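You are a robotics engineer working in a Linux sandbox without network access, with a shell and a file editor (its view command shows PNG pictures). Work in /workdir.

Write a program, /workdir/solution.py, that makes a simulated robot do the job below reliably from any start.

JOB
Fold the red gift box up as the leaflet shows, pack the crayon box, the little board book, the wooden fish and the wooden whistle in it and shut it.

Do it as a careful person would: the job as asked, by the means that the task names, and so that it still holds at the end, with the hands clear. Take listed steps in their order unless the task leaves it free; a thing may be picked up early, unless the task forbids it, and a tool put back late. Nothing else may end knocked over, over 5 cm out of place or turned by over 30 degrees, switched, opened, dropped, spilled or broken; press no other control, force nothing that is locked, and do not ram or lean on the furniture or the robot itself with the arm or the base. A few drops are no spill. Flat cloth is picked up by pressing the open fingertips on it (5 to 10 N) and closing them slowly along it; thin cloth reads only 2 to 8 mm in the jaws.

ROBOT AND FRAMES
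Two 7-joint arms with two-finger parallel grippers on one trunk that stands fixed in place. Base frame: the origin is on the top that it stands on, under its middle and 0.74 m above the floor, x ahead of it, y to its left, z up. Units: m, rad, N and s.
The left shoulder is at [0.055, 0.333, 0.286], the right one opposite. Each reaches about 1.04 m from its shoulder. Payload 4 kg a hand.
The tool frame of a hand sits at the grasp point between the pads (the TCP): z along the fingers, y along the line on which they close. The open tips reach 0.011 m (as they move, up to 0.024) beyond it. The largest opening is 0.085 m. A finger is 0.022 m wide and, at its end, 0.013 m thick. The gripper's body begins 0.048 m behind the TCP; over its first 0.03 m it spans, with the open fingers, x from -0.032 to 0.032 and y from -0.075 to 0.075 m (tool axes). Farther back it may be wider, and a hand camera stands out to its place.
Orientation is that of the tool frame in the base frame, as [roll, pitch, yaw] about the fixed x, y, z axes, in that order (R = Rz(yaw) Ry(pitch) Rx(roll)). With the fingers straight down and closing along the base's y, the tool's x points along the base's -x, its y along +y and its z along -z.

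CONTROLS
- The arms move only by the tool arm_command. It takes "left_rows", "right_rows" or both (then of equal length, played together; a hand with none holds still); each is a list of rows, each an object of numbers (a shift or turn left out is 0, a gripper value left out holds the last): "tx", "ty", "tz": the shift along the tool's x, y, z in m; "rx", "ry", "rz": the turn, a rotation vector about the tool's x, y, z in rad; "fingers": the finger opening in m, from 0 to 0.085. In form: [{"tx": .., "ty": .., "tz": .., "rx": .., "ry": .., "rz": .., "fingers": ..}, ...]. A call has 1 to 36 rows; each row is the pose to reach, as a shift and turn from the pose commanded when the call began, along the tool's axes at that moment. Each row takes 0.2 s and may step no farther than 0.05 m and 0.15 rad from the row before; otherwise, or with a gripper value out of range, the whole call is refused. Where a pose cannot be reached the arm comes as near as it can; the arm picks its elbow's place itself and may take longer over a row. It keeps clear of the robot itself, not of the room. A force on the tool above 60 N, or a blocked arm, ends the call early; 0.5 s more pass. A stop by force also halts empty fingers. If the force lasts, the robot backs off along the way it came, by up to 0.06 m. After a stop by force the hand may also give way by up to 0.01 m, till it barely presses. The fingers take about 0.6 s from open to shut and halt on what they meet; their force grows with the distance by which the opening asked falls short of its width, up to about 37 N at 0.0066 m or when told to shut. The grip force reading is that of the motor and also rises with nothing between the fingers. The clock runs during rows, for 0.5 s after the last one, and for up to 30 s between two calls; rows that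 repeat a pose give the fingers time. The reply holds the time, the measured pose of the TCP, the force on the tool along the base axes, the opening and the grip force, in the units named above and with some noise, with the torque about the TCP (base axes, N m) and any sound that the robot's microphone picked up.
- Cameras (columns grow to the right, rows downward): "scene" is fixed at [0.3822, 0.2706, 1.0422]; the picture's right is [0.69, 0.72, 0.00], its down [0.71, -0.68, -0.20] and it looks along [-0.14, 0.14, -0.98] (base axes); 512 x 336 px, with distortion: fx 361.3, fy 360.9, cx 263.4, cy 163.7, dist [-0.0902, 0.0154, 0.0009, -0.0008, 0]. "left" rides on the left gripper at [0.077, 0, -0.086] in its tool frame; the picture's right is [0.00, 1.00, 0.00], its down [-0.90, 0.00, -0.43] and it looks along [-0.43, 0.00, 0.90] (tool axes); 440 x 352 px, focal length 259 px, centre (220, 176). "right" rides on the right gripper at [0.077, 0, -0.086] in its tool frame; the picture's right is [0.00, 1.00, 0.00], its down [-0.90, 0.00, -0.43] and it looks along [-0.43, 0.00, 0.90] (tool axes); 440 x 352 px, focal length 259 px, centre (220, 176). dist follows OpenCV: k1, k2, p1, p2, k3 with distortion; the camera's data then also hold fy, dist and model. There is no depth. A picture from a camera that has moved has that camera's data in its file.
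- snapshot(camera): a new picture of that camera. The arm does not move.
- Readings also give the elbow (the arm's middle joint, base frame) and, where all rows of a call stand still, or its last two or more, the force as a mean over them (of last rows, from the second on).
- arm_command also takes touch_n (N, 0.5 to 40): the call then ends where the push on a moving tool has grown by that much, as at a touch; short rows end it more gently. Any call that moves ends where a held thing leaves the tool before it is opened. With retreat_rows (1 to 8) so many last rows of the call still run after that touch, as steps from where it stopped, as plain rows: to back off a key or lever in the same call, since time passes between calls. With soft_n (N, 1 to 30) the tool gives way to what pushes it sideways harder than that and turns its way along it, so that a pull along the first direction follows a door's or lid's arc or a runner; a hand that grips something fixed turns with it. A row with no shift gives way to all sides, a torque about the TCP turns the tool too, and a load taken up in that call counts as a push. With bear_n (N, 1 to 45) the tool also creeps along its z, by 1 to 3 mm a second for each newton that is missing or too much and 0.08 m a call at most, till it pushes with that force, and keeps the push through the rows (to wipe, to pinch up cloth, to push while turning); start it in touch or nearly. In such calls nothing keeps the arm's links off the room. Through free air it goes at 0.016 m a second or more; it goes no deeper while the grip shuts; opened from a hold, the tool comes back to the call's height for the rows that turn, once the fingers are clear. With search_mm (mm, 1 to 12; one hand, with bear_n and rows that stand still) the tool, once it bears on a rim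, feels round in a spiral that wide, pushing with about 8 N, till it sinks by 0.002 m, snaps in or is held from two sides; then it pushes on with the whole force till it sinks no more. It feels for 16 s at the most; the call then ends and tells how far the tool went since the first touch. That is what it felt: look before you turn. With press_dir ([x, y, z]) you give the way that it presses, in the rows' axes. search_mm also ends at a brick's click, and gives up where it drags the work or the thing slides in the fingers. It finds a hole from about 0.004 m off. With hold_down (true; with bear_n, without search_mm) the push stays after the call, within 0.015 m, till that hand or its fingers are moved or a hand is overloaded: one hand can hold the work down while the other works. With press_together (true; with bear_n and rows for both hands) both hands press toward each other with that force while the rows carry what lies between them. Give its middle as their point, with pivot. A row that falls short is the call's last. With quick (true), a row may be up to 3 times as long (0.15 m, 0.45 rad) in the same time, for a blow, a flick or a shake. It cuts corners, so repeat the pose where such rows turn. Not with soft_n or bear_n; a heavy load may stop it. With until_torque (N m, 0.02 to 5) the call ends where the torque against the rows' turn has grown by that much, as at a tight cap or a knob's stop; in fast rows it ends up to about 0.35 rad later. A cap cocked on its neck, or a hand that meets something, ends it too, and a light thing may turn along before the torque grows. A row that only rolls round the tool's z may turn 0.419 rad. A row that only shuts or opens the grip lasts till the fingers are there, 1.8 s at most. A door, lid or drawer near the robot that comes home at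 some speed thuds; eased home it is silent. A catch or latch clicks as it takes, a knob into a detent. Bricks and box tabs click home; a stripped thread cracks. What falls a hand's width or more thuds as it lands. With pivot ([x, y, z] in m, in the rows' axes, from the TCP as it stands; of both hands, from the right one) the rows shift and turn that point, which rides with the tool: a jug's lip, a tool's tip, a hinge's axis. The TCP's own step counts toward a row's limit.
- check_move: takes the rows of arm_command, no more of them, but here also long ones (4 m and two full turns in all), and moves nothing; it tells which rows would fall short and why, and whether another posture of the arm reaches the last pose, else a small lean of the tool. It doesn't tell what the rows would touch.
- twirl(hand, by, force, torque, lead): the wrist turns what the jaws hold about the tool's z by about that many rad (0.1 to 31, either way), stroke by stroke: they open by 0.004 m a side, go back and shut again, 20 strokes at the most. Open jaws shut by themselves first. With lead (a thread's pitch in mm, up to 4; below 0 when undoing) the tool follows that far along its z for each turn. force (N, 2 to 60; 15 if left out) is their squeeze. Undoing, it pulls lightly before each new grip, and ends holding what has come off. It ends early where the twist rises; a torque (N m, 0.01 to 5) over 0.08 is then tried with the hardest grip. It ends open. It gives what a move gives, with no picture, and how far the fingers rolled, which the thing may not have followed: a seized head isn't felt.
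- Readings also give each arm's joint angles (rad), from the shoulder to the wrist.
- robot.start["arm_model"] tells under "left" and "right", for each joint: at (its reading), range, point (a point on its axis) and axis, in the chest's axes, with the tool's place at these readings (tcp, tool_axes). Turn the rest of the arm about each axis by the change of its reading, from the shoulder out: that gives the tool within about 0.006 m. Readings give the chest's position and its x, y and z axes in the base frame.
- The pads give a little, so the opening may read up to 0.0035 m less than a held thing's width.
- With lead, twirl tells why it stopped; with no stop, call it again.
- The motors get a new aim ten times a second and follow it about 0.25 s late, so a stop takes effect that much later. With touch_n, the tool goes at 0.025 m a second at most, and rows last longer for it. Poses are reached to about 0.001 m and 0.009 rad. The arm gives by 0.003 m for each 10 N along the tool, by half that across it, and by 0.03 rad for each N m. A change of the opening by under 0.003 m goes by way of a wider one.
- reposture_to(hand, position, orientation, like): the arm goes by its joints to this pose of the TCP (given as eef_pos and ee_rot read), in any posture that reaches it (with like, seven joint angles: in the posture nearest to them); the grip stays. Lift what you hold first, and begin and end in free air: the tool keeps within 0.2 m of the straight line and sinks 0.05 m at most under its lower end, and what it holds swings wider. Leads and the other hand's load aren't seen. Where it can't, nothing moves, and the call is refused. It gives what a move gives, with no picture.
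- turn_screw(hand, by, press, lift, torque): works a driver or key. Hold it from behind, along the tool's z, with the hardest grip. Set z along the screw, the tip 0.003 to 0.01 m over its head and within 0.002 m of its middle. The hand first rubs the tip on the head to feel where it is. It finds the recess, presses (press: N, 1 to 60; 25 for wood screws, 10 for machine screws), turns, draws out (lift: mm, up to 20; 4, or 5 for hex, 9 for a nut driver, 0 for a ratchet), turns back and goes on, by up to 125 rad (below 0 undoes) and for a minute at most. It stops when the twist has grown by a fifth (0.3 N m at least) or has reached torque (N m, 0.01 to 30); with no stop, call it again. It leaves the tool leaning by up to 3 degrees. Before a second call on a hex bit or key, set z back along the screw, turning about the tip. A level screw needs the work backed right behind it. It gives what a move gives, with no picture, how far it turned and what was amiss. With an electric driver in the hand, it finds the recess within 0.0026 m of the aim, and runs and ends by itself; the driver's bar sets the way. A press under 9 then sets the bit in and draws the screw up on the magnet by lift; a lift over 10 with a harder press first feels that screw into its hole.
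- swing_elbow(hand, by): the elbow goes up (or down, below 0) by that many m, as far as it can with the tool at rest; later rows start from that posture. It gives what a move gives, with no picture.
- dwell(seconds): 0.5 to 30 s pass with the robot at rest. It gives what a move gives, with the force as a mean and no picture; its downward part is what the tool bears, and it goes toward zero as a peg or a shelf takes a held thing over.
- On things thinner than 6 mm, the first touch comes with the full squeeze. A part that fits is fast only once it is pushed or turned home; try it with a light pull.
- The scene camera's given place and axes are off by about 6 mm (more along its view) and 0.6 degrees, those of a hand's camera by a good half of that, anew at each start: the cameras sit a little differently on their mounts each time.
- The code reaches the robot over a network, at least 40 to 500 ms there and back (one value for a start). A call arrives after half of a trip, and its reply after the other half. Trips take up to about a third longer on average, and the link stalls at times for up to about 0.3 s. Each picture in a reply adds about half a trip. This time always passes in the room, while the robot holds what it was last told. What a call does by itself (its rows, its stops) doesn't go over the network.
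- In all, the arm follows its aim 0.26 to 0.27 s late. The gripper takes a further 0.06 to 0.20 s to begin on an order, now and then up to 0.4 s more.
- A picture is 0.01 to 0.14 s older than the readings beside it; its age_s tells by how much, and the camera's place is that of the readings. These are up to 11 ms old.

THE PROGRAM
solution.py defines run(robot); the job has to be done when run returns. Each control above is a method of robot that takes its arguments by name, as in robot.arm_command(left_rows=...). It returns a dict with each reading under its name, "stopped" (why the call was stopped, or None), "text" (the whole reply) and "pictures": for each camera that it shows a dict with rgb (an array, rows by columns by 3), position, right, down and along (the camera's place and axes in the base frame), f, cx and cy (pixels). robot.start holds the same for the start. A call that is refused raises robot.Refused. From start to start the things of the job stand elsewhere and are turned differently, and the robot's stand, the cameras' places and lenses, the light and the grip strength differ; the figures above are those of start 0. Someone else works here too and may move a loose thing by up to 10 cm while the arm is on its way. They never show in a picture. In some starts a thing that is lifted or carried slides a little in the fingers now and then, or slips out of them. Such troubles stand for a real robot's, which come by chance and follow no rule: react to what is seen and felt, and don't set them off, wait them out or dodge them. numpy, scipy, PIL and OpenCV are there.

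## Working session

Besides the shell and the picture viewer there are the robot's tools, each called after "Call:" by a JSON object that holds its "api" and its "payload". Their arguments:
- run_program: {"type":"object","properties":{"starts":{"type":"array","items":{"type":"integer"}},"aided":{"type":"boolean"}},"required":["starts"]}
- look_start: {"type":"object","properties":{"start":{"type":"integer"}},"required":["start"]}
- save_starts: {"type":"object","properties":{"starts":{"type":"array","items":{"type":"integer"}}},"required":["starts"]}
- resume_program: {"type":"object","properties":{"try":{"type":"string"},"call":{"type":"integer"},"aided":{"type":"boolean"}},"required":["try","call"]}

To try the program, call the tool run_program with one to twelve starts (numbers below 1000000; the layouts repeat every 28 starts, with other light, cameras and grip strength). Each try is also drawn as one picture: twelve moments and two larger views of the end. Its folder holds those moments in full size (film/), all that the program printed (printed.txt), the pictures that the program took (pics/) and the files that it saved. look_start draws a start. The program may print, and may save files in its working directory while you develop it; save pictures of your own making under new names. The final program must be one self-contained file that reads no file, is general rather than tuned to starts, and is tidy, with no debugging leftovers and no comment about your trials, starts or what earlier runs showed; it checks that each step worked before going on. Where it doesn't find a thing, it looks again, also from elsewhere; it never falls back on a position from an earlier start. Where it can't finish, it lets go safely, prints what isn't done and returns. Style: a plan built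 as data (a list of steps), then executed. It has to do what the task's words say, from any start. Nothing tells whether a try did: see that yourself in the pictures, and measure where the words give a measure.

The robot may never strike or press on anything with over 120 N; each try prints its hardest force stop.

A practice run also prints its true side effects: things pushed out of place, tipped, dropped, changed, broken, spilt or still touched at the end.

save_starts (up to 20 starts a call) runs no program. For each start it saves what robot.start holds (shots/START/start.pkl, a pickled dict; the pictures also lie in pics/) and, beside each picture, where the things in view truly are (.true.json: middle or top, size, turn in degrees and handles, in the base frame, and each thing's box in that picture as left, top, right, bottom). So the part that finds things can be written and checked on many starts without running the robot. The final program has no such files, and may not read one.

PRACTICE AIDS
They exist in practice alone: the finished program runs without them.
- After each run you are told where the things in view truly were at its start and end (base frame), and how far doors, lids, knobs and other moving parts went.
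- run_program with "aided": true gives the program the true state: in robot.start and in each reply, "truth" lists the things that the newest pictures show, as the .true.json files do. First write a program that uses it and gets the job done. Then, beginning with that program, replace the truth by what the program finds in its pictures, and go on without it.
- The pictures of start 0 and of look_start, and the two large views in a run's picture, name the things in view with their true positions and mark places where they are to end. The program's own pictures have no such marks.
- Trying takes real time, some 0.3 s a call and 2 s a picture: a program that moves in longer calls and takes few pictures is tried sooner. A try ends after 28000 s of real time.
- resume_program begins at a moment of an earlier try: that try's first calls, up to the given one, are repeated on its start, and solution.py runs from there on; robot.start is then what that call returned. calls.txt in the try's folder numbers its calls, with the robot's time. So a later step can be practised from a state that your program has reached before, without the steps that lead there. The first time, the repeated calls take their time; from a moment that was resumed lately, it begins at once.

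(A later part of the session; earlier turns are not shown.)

Call:
{"api": "resume_program", "payload": {"try": "056_start24", "call": 430, "aided": true}}

```text
start 24: the program ran to its end; ended at 1258 s after 7 calls; force stops 0; side effects: none; picture: runs/057_start24/film.png
truly, at the start (base frame, m): red gift box middle [0.237, -0.106, 0.002], turned 101.0 degrees; crayon box middle [0.267, 0.136, 0.009], turned -35.0 degrees; red gift box inside top [0.234, -0.107, 0.003], turned 101.0 degrees; little board book middle [0.087, 0.101, 0.009], turned -121.0 degrees; wooden fish middle [0.274, 0.302, 0.009], turned 110.0 degrees; wooden whistle middle [-0.005, 0.179, 0.009], turned -171.0 degrees; red gift box front wall middle [0.324, -0.089, 0.002], turned to 0.0 degrees (shut 90.0, open 0.0); red gift box left front ear middle [0.347, -0.207, 0.002], turned to -0.0 degrees (shut 90.0, open 0.0); red gift box right front ear middle [0.299, 0.03, 0.002], turned to -0.0 degrees (shut 90.0, open 0.0); red gift box left outer wall middle [0.263, -0.231, 0.002], turned to -0.0 degrees (shut 90.0, open 0.0); red gift box left wall top middle [0.269, -0.264, 0.002], turned to 0.0 degrees (shut 90.0, open 0.0); red gift box right outer wall middle [0.212, 0.02, 0.002], turned to -0.0 degrees (shut 90.0, open 0.0); red gift box left inner wall middle [0.276, -0.295, 0.002], turned to 0.0 degrees (shut 90.0, open 0.0); red gift box right wall top middle [0.206, 0.052, 0.002], turned to -0.0 degrees (shut 90.0, open 0.0); red gift box back wall middle [0.151, -0.123, 0.002], turned to -0.0 degrees (shut 90.0, open 0.0); red gift box right inner wall middle [0.199, 0.083, 0.002], turned to 0.0 degrees (shut 90.0, open 0.0)
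truly, at the end (base frame, m): red gift box middle [0.254, -0.005, 0.002], turned 177.0 degrees; crayon box middle [0.305, -0.01, 0.012], turned -94.0 degrees; red gift box inside top [0.254, -0.009, 0.003], turned 177.0 degrees; little board book middle [0.248, -0.022, 0.012], turned -93.0 degrees; wooden fish middle [0.198, -0.019, 0.012], turned -91.0 degrees; wooden whistle middle [0.247, 0.025, 0.019], turned -3.0 degrees; red gift box left wall top middle [0.349, -0.01, 0.061], turned to 80.9 degrees (shut 90.0, open 0.0); red gift box front wall middle [0.257, 0.054, 0.031], turned to 90.3 degrees (shut 90.0, open 0.0); red gift box lid middle [0.251, -0.065, 0.118], turned to -0.5 degrees (shut 90.0, open 0.0); red gift box tuck flap middle [0.251, -0.066, 0.201], turned to 0.6 degrees (shut 90.0, open 0.0); red gift box left front ear middle [0.351, 0.023, 0.03], turned to 89.5 degrees (shut 90.0, open 0.0); red gift box left lid wing middle [0.36, -0.07, 0.119], turned to 1.4 degrees (shut 90.0, open 0.0); red gift box left inner wall middle [0.346, -0.009, 0.033], turned to 98.3 degrees (shut 90.0, open 0.0); red gift box left outer wall middle [0.353, -0.01, 0.031], turned to 89.6 degrees (shut 90.0, open 0.0); red gift box right wall top middle [0.159, 0.0, 0.061], turned to 80.7 degrees (shut 90.0, open 0.0); red gift box back wall middle [0.251, -0.064, 0.031], turned to 89.6 degrees (shut 90.0, open 0.0)
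truly, parts that move: red gift box front wall turns from 90 (shut) to 0 (open) degrees: 0 at the start, 0 to 90.3 on the way, 90.3 at the end; red gift box left front ear turns from 90 (shut) to 0 (open) degrees: -0 at the start, -0 to 89.5 on the way, 89.5 at the end; red gift box right front ear turns from 90 (shut) to 0 (open) degrees: -0 at the start, -0 to -0 on the way, -0 at the end; red gift box left outer wall turns from 90 (shut) to 0 (open) degrees: -0 at the start, -0 to 89.6 on the way, 89.6 at the end; red gift box left wall top turns from 90 (shut) to 0 (open) degrees: 0 at the start, 0 to 80.9 on the way, 80.9 at the end; red gift box right outer wall turns from 90 (shut) to 0 (open) degrees: -0 at the start, -0 to 89.6 on the way, 89.6 at the end; red gift box left inner wall turns from 90 (shut) to 0 (open) degrees: 0 at the start, 0 to 98.5 on the way, 98.3 at the end; red gift box right wall top turns from 90 (shut) to 0 (open) degrees: -0 at the start, -0 to 80.7 on the way, 80.7 at the end
Could not fold the lid's right wing: the fingers met something on their way down to the front wall
FAILED at 11 fold the lid's right wing
```

```bash
cd /workdir && W=170 ./lg 1 'left the tool|feel_edge|STEP|holds True'
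```

```text
== /workdir/runs/057_start24
[430] destination 0.14 right 15 -> [ 0.2791 0.1964 36.5691] (11s)
[433] check_box q=0.98 d=[-0.3 4.6] 0.3 e -0.0 -1.4 -0.4 
[435] PRINT Could not fold the lid's right wing: the fingers met something on their way down to the front wall
[437] END 11 False cpu 11 pics 1 t 1258
```

```bash
cd /workdir && ls && wc -l parts/* && cat solution.py && cat harness.py
```

```text
__pycache__
aid.py
build.py
card.py
core.py
dev.py
ed.py
gift.py
harness.py
kin.py
lg
mock.py
offline.py
parts
pics
runs
shots
solution.py
start0
strokes.py
t1.py
t2.py
t3.py
util.py
v
vt.py
  161 parts/1_geometry.py
   91 parts/2_card.py
   87 parts/3_arm.py
  153 parts/4_body.py
  178 parts/5_sight.py
   76 parts/6_room.py
  267 parts/7_strokes.py
  221 parts/8_planner.py
  455 parts/9a_job.py
   48 parts/9b_plan.py
 1737 total
import sys; sys.path.insert(0,'/workdir')
from harness import *
def run(robot):
    job,spy=begin(robot,'056_start24/state_10.pkl'); job.eyes.angles.update(front=90,back=88)
    G.ATTEMPTS=1
    steps(job,11)
"""dev wrapper: logs to log.txt in the run folder, saves state_<step>.pkl for resuming"""
import sys,time,pickle,traceback,builtins
sys.path.insert(0,'/workdir')
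import gift as G
from gift import *
np.set_printoptions(precision=4,suppress=True,linewidth=220)
NAMES={'crayon box':'crayon box','board book':'little board book','wooden fish':'wooden fish','wooden whistle':'wooden whistle'}
LOG=None; SPY=None
def log(*a):
    LOG.write(f'[{SPY.n}] '+' '.join(str(x) for x in a)+'\n'); LOG.flush()
def short(k): return ''.join(w[0] for w in k.split()) if isinstance(k,str) else ('r' if k[1]>0 else 'l')+''.join(w[0] for w in k[0].split())
def angs(A): return ' '.join(f'{short(k)}={v:.0f}' for k,v in A.items() if abs(v)>2.5)
class Spy:
    def __init__(s,robot,n=0):
        s.r=robot; s.start=robot.start; s.Refused=robot.Refused; s.n=n; s.T={}; s.note(robot.start); s.npic=0
    def note(s,r):
        for t in (r.get('truth') or []): s.T[t['name'].replace('red gift box ','')]=t
    def __getattr__(s,name):
        def f(**k):
            r=getattr(s.r,name)(**k); s.n+=1; s.note(r)
            if name=='snapshot': s.npic+=1
            if r.get('stopped') and 'touch_n' not in k: log('   STOP',r['stopped'][:110])
            for l in r['text'].split('\n'):
                if 'short' in l: log('   SHORT',l[:220])
                if 'heard' in l: log('   SOUND',l[:100])
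            return r
        return f
    def place(s,near=None):
        if 'red gift box' not in s.T: return None
        b=s.T['red gift box']; y=b['yaw']
        if near is not None and abs(wrap(y-near.numbers[2]))>90: y+=180
        return Place(*b['centre'][:2],y)
    def now(s): return ' '.join(''.join(w[0] for w in n.split())+'=%d'%round(t['now']) for n,t in s.T.items() if 'now' in t and abs(t['now'])>2.5)
    def err(s,P):
        T=s.place(P)
        return '' if T is None else 'err(u,v,yaw) %.1f %.1f %.1f'%(*(1000*T.local(P.p)[:2]),wrap(P.numbers[2]-T.numbers[2]))
def after(cls,name,say):
    f=getattr(cls,name)
    def g(self,*a,**k):
        t=time.process_time()
        try: r=f(self,*a,**k)
        except Failed:
            if name=='check_box': log('  FAILED check_box',say(self,None,*a))
            raise
        m=say(self,r,*a)
        if m is not None: log(' ',name,m,'(%.0fs)'%(time.process_time()-t) if time.process_time()-t>5 else '')
        return r
    setattr(cls,name,g)
def toyerr(name,P):
    t=SPY.T.get(NAMES[name])
    if P is None: return f'{name} none'
    return f'{name} {P.numbers}'+('' if t is None else ' err %.1f %.1f yaw %.0f'%(*(1000*P.local(vec(*t['centre']))[:2]),wrap(2*(P.numbers[2]-t['yaw']))/2))
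LASTA={}
def diff(now):
    out=[]
    for w in now.split():
        k,v=w.split('=')
        if abs(LASTA.get(k,0)-int(v))>2: out.append(w); LASTA[k]=int(v)
    return ' '.join(out)
TN={'front':'front wall','back':'back wall','lid':'lid','tuck':'tuck flap','front ear':'front ear','back ear':'back ear','wing':'lid wing','outer':'outer wall','top':'wall top','inner':'inner wall'}
def TRUE(k):
    n=TN[k] if isinstance(k,str) else ('right ' if k[1]>0 else 'left ')+TN[k[0]]
    return SPY.T.get(n,{}).get('now',0)
def hook():
    G.print=lambda *a: (log('PRINT',*a),builtins.print(*a))
    after(Eyes,'look',lambda e,r,*a: f'{np.round(e.place.numbers,3)} {SPY.err(e.place)} | {angs({k:v for k,v in r.items() if abs(v-TRUE(k))>6})} | T {diff(SPY.now())}')
    after(Eyes,'survey',lambda e,r: f'{e.place.numbers} {SPY.err(e.place)} sides {[(round(float(np.degrees(np.arctan2(o[1],o[0])))),round(float(d),3)) for o,d in e.room.sides]}')
    after(Eyes,'spot_toy',lambda e,r,p,name,*a: toyerr(name,r)+' scores %s'%np.round(SCORES[-2:],2))
    after(Eyes,'check_box',lambda e,r,h: f'q={FITS[-1][2]:.2f} d={np.round(1000*e.place.local(FITS[-1][0].p)[:2],1)} {wrap(FITS[-1][0].numbers[2]-e.place.numbers[2]):.1f} {SPY.err(e.place)}')
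    def dev(b,h): return norm(b.arm[h].posture(*b.pose(h)[:2])[1]-b.last[h+'_elbow'])
    cl=Body.call
    def call(b,name,**k):
        d0={h:dev(b,h) for h in HANDS}; r=cl(b,name,**k)
        for h in HANDS:
            if abs(dev(b,h)-d0[h])>0.03 and ELBOW: log('     elbow',name[:5],h[0],'%.2f->%.2f'%(d0[h],dev(b,h)),'J3 %.2f J6 %.2f J7 %.2f'%tuple(b.last[h+'_joint angles'][i] for i in (2,5,6)))
        return r
    Body.call=call
    after(Body,'wait',lambda b,r,s: f'{s} '+diff(SPY.now()) if s>2 else None)
    after(Planner,'destination',lambda p,r,*a: '%.2f '%r[0]+' ; '.join(f'{h} {len(pl)} -> {pl[-1].numbers}' for h,_,pl in r[1]))
    after(Planner,'drawing',lambda p,r,*a: f'{r[0]:.2f} {r[1]} lean {np.degrees(np.arccos(-r[2][1].R[2,2])):.0f} by {r[3]}')
    after(Eyes,'toy_in_box',lambda e,r,n: f'{n} {None if r is None else r.numbers} score {SCORES[-1]:.2f} true '+(str(SPY.place(e.place).local(vec(*SPY.T[NAMES[n]]["centre"]))) if NAMES[n] in SPY.T else ''))
    after(Job,'holds',lambda j,r,h,n: f'{r} {j.body.opening(h):.4f}')
    after(Job,'feel_edge',lambda j,r,*a: 1000*r)
    after(Job,'nip',lambda j,r,h: f'{h} {j.body.opening(h):.4f}')
    def chosen(j,r,states,rate):
        here=j.eyes.place.numbers[None]
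        return f'{here[0]} {r[0]} cost {rate(here)[0][0]:.2f} lying {j.planner.lying(here,states)[0]:.2f}'
    after(Job,'bring_box',chosen)
    st,mm,fc=G.search_toy,G.mismatch,G.fit_card
    def search_toy(*a,**k):
        r=st(*a,**k); SCORES.append(r[1]); return r
    def mismatch(*a):
        r=mm(*a); MIS.append(int(r)); return r
    def fit(p,pl,A,*a,**k):
        r=fc(p,pl,A,*a,**k); FITS.append(r)
        if len(p)>1: log('      fit q=%.2f mis=%d'%(r[2],mm(p,*r[:2])),angs({k:v for k,v in r[1].items() if abs(v-A.get(k,0))>4}))
        return r
    G.search_toy,G.mismatch,G.fit_card=search_toy,mismatch,fit
ELBOW=False;FITS=[];SCORES=[];MIS=[]
KEEP=('lens','place','angles','toys','overview','ours')
def save(job,name):
    e=job.eyes; pickle.dump(({k:getattr(e,k) for k in KEEP},e.room.__dict__,job.body.aim,SPY.n,SPY.T),open(name,'wb'))
def restore(job,path):
    d,room,aim,n,T=pickle.load(open(path,'rb')); job.eyes.__dict__.update(d); job.room.__dict__.update(room); job.body.aim={h:opened(job.body.pose(h),aim[h].opening) for h in HANDS}; SPY.n=n; SPY.T={**T,**SPY.T}
def begin(robot,state=None):
    global LOG,SPY
    LOG=open('log.txt','w'); SPY=Spy(robot); hook()
    if state and 'arm_model' not in robot.start:
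        SPY.start=dict(pickle.load(open('/workdir/shots/0/start.pkl','rb')),**robot.start)
    job=Job(SPY)
    if state: restore(job,'/workdir/runs/'+state)
    return job,SPY
def steps(job,first=0,last=99):
    for k,step in list(enumerate(G.PLAN))[first:last+1]:
        t=time.process_time(); log('STEP',k,step.name)
        try: ok=G.carry_out(job,step)
        except Exception: log(traceback.format_exc()); raise
        log('END',k,ok,'cpu %.0f'%(time.process_time()-t),'pics',SPY.npic,'t %.0f'%job.body.last['time_s'])
        if not ok: print('FAILED at',k,step.name); return False
        save(job,f'state_{k}.pkl')
    return True
def verbose(job,names=None):
    b=job.body; f=b.play
    def play(hand,poses,**o):
        r=f(hand,poses,**o); P=job.eyes.place; p=b.pose(hand); tip=P.local(p.p+p.R[:,2]*reach(p.opening))
        now=' '.join(w for w in SPY.now().split() if names is None or w.split('=')[0] in names)
        t=SPY.T.get('red gift box')
        log('    ',hand[0],'tip',np.round(1000*tip,1),'o %.1f'%(1000*b.opening(hand)),'F',np.round(b.force(hand)@P.R,0),'Fo',np.round(b.force(other(hand))@P.R,0),now,SPY.err(P),t and t['tilt']); return r
    b.play=play
def verbose_in(job,step_idx,names):
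    """log the moves of the working hand during one step's perform"""
    f=job.perform
    def perform(*a):
        old=job.body.play; verbose(job,names)
        try: return f(*a)
        finally: job.body.play=old
    job.perform=perform
def fine(job):
    """one call per waypoint"""
    b=job.body; m=b.move
    def move(hand,way,step=0.045,carrying=False):
        if len(way)<14 and step<0.02:
            for p in way: m(hand,[p],step,carrying)
        else: m(hand,way,step,carrying)
    b.move=move
```

```bash
cd /workdir && cat parts/7_*.py
```

```text
# ------------------------------------------------------------------------------------------------ strokes
# A stroke is a list of moves of the working hand, in the box's frame. Creases spring back, so each is bent well past
# its place and held there. A way of doing a fold offers several holds for the other hand and several variants of
# each stroke; which of them suit the arms depends on where the box lies.
Move = namedtuple("Move", "verb way amount")
Method = namedtuple("Method", "holds strokes")
NIP = Move("nip", [], None)
HOLD = Move("hold", [], None)
LID_HINGE, LID_LENGTH = vec(0, 0.062, 0.0605), 0.114


def go(way, step=0.045):
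    return Move("go", way, step)


def stay(seconds):
    return Move("stay", [], seconds)


def poses_of(stroke):
    return [pose for move in stroke for pose in move.way]


def blend(x, xs, *tables):
    return [np.interp(x, xs, table) for table in tables]


def pinch_hold(u, camera, lean=0, down=0.0):
    """The front wall in the jaws."""
    pose = opened(tips(vec(u, -0.059, 0.024), tool(camera * X, np.sign(u) * X, lean)), 0.034)
    return Move("pinch", [drawn_back(pose, 0.11), pose], down)


def pinch_holds(side, spots, down=0.0):
    return [pinch_hold(-side * u, camera, lean, down) for camera in SIDES for u, lean in spots]


def press_hold(point, camera_side, toward, lean, newtons):
    """The open fingertips pressed on flat card."""
    pose = tips(point + (THICK + 0.011 * sin(lean)) * Z, tool(camera_side, toward, lean), 0.06)
    return Move("press", [raised(pose, 0.12), pose], newtons)


def beside(crease, out, camera, far, high, lean=0.0):
    """The shut fingertips' inner edge so far out from a crease and so high."""
    return tips(crease + far * out + high * Z, tool(camera * out, out, lean), edge=-camera)


def behind(hinge, out, fold, radius, angle, R, half_width=0.00625):
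    """The shut fingertips on the back of a panel that has turned by an angle from one direction toward another."""
    push = fold * cos(angle) - out * sin(angle)
    standoff = 0.0015 + abs(0.011 * R[:, 0] @ push) + abs(half_width * R[:, 1] @ push)
    return tips(hinge + radius * (out * cos(angle) + fold * sin(angle)) - standoff * push, R)


def find_edge(crease, out, camera, length, droop):
    """Come down next to a flat flap and feel for the table and for the flap's edge."""
    start = beside(crease, out, camera, length + 0.009, 0.012)
    return [go([raised(start), start]), Move("edge", [beside(crease, out, camera, length, 0)], droop)]


def bent_over(crease, out, radius, angle, lean, camera=1):
    return beside(crease, out, camera, radius * cos(angle) + 0.0015 * sin(angle), radius * sin(angle) + 0.0015 * (1 - cos(angle)), lean)


def front_wall(u):
    """Lift the edge by pressing on it, get behind the wall and push it far over."""
    crease = vec(u, -0.059, 0)

    def stroke(camera, lean):
        lift = [(0.0485 * cos(a), 0.06 * sin(a), 0) for a in (0, 5, 10, 20, 35)] + [(0.03, 0.038, 0), (0.015, 0.043, 0), (0.0015, 0.047, 8)]
        over = [bent_over(crease, -Y, 0.047, a, np.interp(a, [90, 150], [8, lean]), camera) for a in range(90, 151, 10)]
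        return [*find_edge(crease, -Y, camera, 0.0584, 0.004), go([beside(crease, -Y, camera, *spot) for spot in lift], 0.004),
                go(over[1:]), stay(25), go(over[::-1] + [beside(crease, -Y, camera, 0.02, z) for z in (0.05, 0.11)])]

    holds = [press_hold(vec(u, 0.035 + 0.035 * abs(cos(a)), 0), camera * heading(a), heading(a), lean, 38)
             for a in range(0, 181, 30) for camera in SIDES for lean in (0, 15, 30)]
    return Method(holds, [[stroke(1, 20), stroke(1, 32), stroke(-1, 32)]])


def back_wall(side):
    """Lift the lid by the edge of its tuck flap, slide down its back and push the wall far over."""
    crease, middle = vec(side * 0.05, 0.059, 0), vec(0, 0.059, 0)
    lift = [(0.2263 - np.interp(a, [0, 20], [0.003, 0.005]), a, np.interp(a, [0, 40, 70], [0, 10, 35])) for a in range(0, 71, 5)]
    lift += [(0.2, a, np.interp(a, [70, 120], [35, 10])) for a in range(70, 121, 10)]
    lift = [beside(crease, Y, 1, r * cos(a), r * sin(a), lean) for r, a, lean in lift]
    over = [bent_over(middle, Y, r, a, 10) for r, a in ((0.1, 116), (0.048, 116), (0.048, 126), (0.048, 140), (0.048, 154))]
    away = [beside(middle, Y, 1, far, high, 25) for far, high in ((0.03, 0.05), (0.08, 0.08), (0.1, 0.15))]
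    stroke = [*find_edge(crease, Y, 1, 0.2263, 0.007), go(lift[:15], 0.02), go(lift[15:] + over), stay(30), go(over[:0:-1] + away)]
    return Method([press_hold(vec(side * 0.185, 0, 0), camera * X, side * X, 15, 30) for camera in SIDES], [[stroke]])


def ears(side):
    """Push the back ear and the front ear of one side round toward each other."""
    def sideways(angle):
        return heading(angle) * vec(side, 1, 1)

    def back(a):
        camera, lean, toward = blend(a, [-25, 0, 30, 60, 90, 120, 155], [-25, -30, -40, -60, -80, -90, -90],
                                     [40, 35, 30, 24, 19, 19, 22], [-25, -35, -55, -80, -90, -90, -90])
        R = tool(sideways(camera), sideways(toward), lean)
        return behind(vec(side * 0.095, 0.059, 0.03), side * X, -Y, np.interp(a, [0, 60], [0.049, 0.04]), a, R)

    def front(a):
        return behind(vec(side * 0.095, -0.059, 0.042), side * X, Y, 0.036, a, tool(-Y), 0.014)

    def stroke(way):
        start, end = shifted(way[0], vec(side * 0.03, 0, 0.01)), shifted(way[7], vec(side * 0.03, 0, 0.02))
        return [go([raised(start, 0.05), start] + way), stay(10), go(way[:6:-1] + [end, raised(end, 0.04)])]

    return Method(pinch_holds(side, [(0.06, 0), (0.06, 10)]), [[stroke([back(a) for a in np.linspace(-38, 155, 13)])],
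                                                               [stroke([front(a) for a in np.linspace(-35, 155, 13)])]])


def side_wall(side):
    """Lift the side flap, push its inner wall over the ears, roll it down in the jaws and slide its tabs home."""
    crease, out = vec(side * 0.0982, 0, 0), side * X

    def jaws(*spans):
        return [tips(vec(side * (inner + outer) / 2, -0.015, z), tool(-Y), outer - inner) for inner, outer, z in spans]

    def stroke(camera):
        lift = [(0.1231 - np.interp(a, [0, 20], [0.003, 0.004]), a, np.interp(a, [0, 40, 70], [0, 8, 30])) for a in range(0, 71, 10)]
        way = [beside(crease, out, camera, r * cos(a), r * sin(a), lean) for r, a, lean in lift + [(0.102, 70, 30), (0.102, 80, 30)]]
        way += [behind(vec(side * 0.095, 0, 0.06), out, Z, 0.042, a, tool(camera * out, out, np.interp(a, [90, 150], [22, 0])))
                for a in range(95, 171, 15)]
        return [*find_edge(crease, out, camera, 0.1231, 0.004), go(way, 0.02),
                go(jaws(*[(0.06, outer, 0.076) for outer in (0.06, 0.077, 0.094, 0.111, 0.128)], (0.06, 0.128, 0.056)), 0.008),
                go(jaws((0.06, 0.114, 0.055), (0.06, 0.1005, 0.054), (0.058, 0.1005, 0.046), (0.06, 0.1005, 0.034), (0.064, 0.1005, 0.022), (0.07, 0.1005, 0.014),
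                        (0.077, 0.1, 0.012), (0.084, 0.1, 0.012)), 0.004),
                go(jaws((0.0945, 0.0955, 0.012))), stay(3), go(jaws((0.0915, 0.0985, 0.012))),
                Move("click", jaws((0.0915, 0.0985, 0.002), (0.087, 0.103, 0.012), (0.0945, 0.0955, 0.016), (0.0945, 0.0955, 0.002)), 0.003),
                go(jaws((0.08, 0.11, 0.012))), go(jaws((0.08, 0.11, 0.1)))]

    def righting(camera):
        way = [tips(vec(side * 0.125, v, z), tool(camera * out, out, 8)) for v, z in ((0.14, 0.24), (0.14, 0.135), (0.1, 0.135), (0.062, 0.135))]
        return [go(way[:3]), go(way[3:], 0.008), stay(1), go([way[2]], 0.004), go([shifted(way[2], 0.06 * out)])]

    return Method(pinch_holds(side, [(0.06, 0), (0.06, 10)], 0.002), [[righting(camera) for camera in SIDES], [stroke(camera) for camera in SIDES]])


def twisting(way, keep):
    """Nip a flap from above, turn it along a way and let go part of the way back."""
    start, end = opened(way[0], 0.04), opened(way[keep], 0.04)
    return [go([drawn_back(start, 0.06), start]), NIP, go(way), go(way[:keep - 1:-1]), go([end]), go([drawn_back(end, 0.05)])]


def wing(side):
    """Break the wing's crease by a twist, then squeeze the wing flat on the lid with the jaws from the side."""
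    def twist(pitch):
        hinge, turns = vec(side * 0.087, 0.06, 0.136), turn(Z, -side * np.linspace(0, 100, 11))
        return [tips(hinge + T @ vec(side * 0.031, 0, 0), T @ tool(side * X, side * X, pitch)) for T in turns]

    def jaws(*spots):
        R = tool(-side * X, side * X, 45)
        return [tips(vec(side * (0.087 + out), 0.062 + front + opening / 2, z), R, opening, 1) for out, front, z, opening in spots]

    inward = jaws((0.07, -0.018, 0.15, 0.045), (0.05, -0.018, 0.112, 0.045), (0.028, -0.024, 0.112, 0.045), (0.012, -0.033, 0.112, 0.045),
                  (-0.006, -0.034, 0.112, 0.045), (-0.018, -0.027, 0.112, 0.033), (-0.024, -0.016, 0.112, 0.019),
                  (-0.024, -0.0075, 0.112, 0.009))
    outward = jaws((-0.02, -0.062, 0.112, 0.075), (0.05, -0.062, 0.16, 0.075))
    squeezes = [[go(flip(inward), 0.008), stay(8), go(flip(outward))] for flip in (list, spun)]
    return Method(pinch_holds(side, [(0.025, 10), (0.025, 20), (0.04, 10)], 0.0015),
                  [[twisting(twist(15), 7), twisting(spun(twist(30)), 7)], squeezes])


def on_lid(u, lid, radius):
    """A point on the outer face of the lid when it has swung forward by an angle."""
    return vec(u, np.interp(lid, [0, 30], [0.063, 0.0585]), LID_HINGE[2]) + turn(X, lid) @ vec(0, 0.0015, radius)


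def on_tuck(u, lid, tuck, depth):
    return on_lid(u, lid, LID_LENGTH) - turn(X, lid) @ vec(0, 0.0015, 0) + turn(X, lid + tuck) @ vec(0, 0.0015, depth)


def spanning(camera, rear, front, opening):
    """Open jaws with one fingertip at each point."""
    lean = np.degrees(np.arctan2(rear[2] - front[2], rear[1] - front[1]))
    return tips((rear + front) / 2, tool(camera * X, -Y, lean), opening)


def astride(u, camera, lid, tuck, depth, opening):
    """Open jaws over the ridge between the lid and its tuck flap: one fingertip on each."""
    front, foot, up = on_tuck(u, lid, tuck, depth), on_lid(u, lid, 0), turn(X, lid) @ Z
    radius = (front - foot) @ up
    radius -= np.sqrt(max(opening ** 2 - norm(front - foot - radius * up) ** 2, 0))
    return spanning(camera, foot + radius * up, front, opening)


def pushing_tuck(u, camera, angles):
    return [tips(on_tuck(u, -6, tuck, 0.034) + 0.018 * Y, tool(camera * X), 0.036) for tuck in angles]


def tuck_flap(side):
    """Break the tuck flap's crease by a twist, then bend it down between the open fingertips."""
    def twist(camera, lean):
        turns = [(turn(X, 2 - 13 * t), turn(X, 2 + 65 * t)) for t in np.linspace(0, 1, 9)]
        return [tips(LID_HINGE + side * 0.035 * X + LID_LENGTH * lid @ Z + 0.018 * tuck @ Z, tuck @ tool(camera * X, X, side * lean))
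                for lid, tuck in turns]

    def bend(camera):
        way = pushing_tuck(side * 0.03, camera, (20, 40, 60, 80, 95))
        deep = [astride(side * 0.03, camera, -4, tuck, depth, 0.036) for tuck, depth in ((112, 0.0345), (120, 0.0335))]
        return [go([raised(way[0], 0.04)] + way + deep, 0.008), stay(5), go([way[3], way[2], raised(way[2], 0.05)], 0.01)]

    return Method(pinch_holds(side, [(0.06, 0), (0.06, 10)], 0.0015),
                  [[twisting(twist(camera, lean), 5) for camera in SIDES for lean in (0, 25)], [bend(camera) for camera in SIDES]])


def lid():
    """Swing the lid down with its tuck flap kept bent, so that it enters the box, while the other hand backs the box."""
    def stroke(camera):
        take = pushing_tuck(0, camera, (60, 80, 95))
        take += [astride(0, camera, angle, 112, 0.0345, 0.036) for angle in (-4, 0, 15)]
        swing = [astride(0, camera, *spot) for spot in ((30, 112, 0.036, 0.042), (42, 113, 0.035, 0.05), (52, 114, 0.034, 0.05),
                                                        (60, 114, 0.033, 0.05), (66, 113, 0.032, 0.05), (72, 110, 0.03, 0.05))]
        shut = [spanning(camera, on_lid(0, angle, 0.064), on_lid(0, angle, 0.064) - opening * turn(X, dip) @ Y, opening)
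                for angle, opening, dip in ((73, 0.062, 5), (74, 0.075, 0), (80, 0.075, 0), (85, 0.075, 0), (90, 0.075, 0), (93, 0.075, 0))]
        return [go([raised(take[0], 0.04)] + take, 0.008), HOLD, go(swing, 0.008), go(shut[:1], 0.008), go(shut[1:2], 0.008),
                go(shut[2:], 0.005), stay(10), go([raised(shut[-1], 0.01)], 0.005), go([raised(shut[-1])])]

    stop = tips(vec(0, 0.061, 0.045), tool(Y, Y, 40), 0.06, -1)
    return Method([Move("stop", [shifted(stop, vec(0, 0.06, 0.02)), stop], None)], [[stroke(camera) for camera in SIDES]])


Slot = namedtuple("Slot", "u v yaws lean")
SLOTS = {"crayon box": Slot(-0.052, 0.006, [-90], 15), "board book": Slot(0.005, 0.02, [-90], 15),
         "wooden fish": Slot(0.057, 0.019, [-90], 15), "wooden whistle": Slot(0.022, -0.03, [0, 180], 0)}
TOY_BOUNDS = vec(-0.081, -0.048), vec(0.081, 0.056)  # within these the toys leave room for the wings and the tuck flap
Grasp = namedtuple("Grasp", "name turn")


def grasps(name):
    square = np.ptp(TOYS[name].outline[:, 0]) < TOYS[name].width + 0.005
    return [Grasp(name, angle) for angle in range(0, 360, 90 if square else 180)]


def grasp_way(grasp):
    """From above to the grip on a toy, in the toy's frame."""
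    width, R = TOYS[grasp.name].width, turn(Z, grasp.turn) @ tool(X, X, SLOTS[grasp.name].lean)
    pose = opened(tips(0.01 * Z, R, width), min(width + 0.024, OPEN))
    return [drawn_back(pose, 0.1), pose]


def slot_ways(grasp):
    """The ways from above the box to a toy just over its floor, where the knuckles still clear the walls."""
    slot, outline, ways = SLOTS[grasp.name], TOYS[grasp.name].outline, []
    for yaw in slot.yaws:
        middle = turn(Z, yaw - grasp.turn) @ (outline.min(0) + outline.max(0)) / 2
        pose = raised(Place(slot.u - middle[0], slot.v - middle[1], yaw - grasp.turn).pose(grasp_way(grasp)[1]), THICK + 0.006)
        ways.append([raised(pose, 0.085), pose])
    return ways


def on_toy(toward, camera, lean):
    """From above to the shut fingertips on a toy's top."""
    pose = tips(TOY_HEIGHT * Z, tool(camera * toward, toward, lean), edge=camera)
    return [drawn_back(pose, 0.08), pose]


def draw_in_box(point, by):
    """Draw a toy in the box along by its top, while the other hand presses on a side wall."""
    pose = shifted(on_toy(-Y, 1, 15)[1], point + THICK * Z)
    holds = [press_hold(vec(side * 0.085, -0.02, 0.059), camera * X, side * X, 25, 15) for side in SIDES for camera in SIDES]
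    return Method(holds, [[[go([raised(pose, 0.09), raised(pose, 0.025)]), Move("drag", [pose], by)]]])
```

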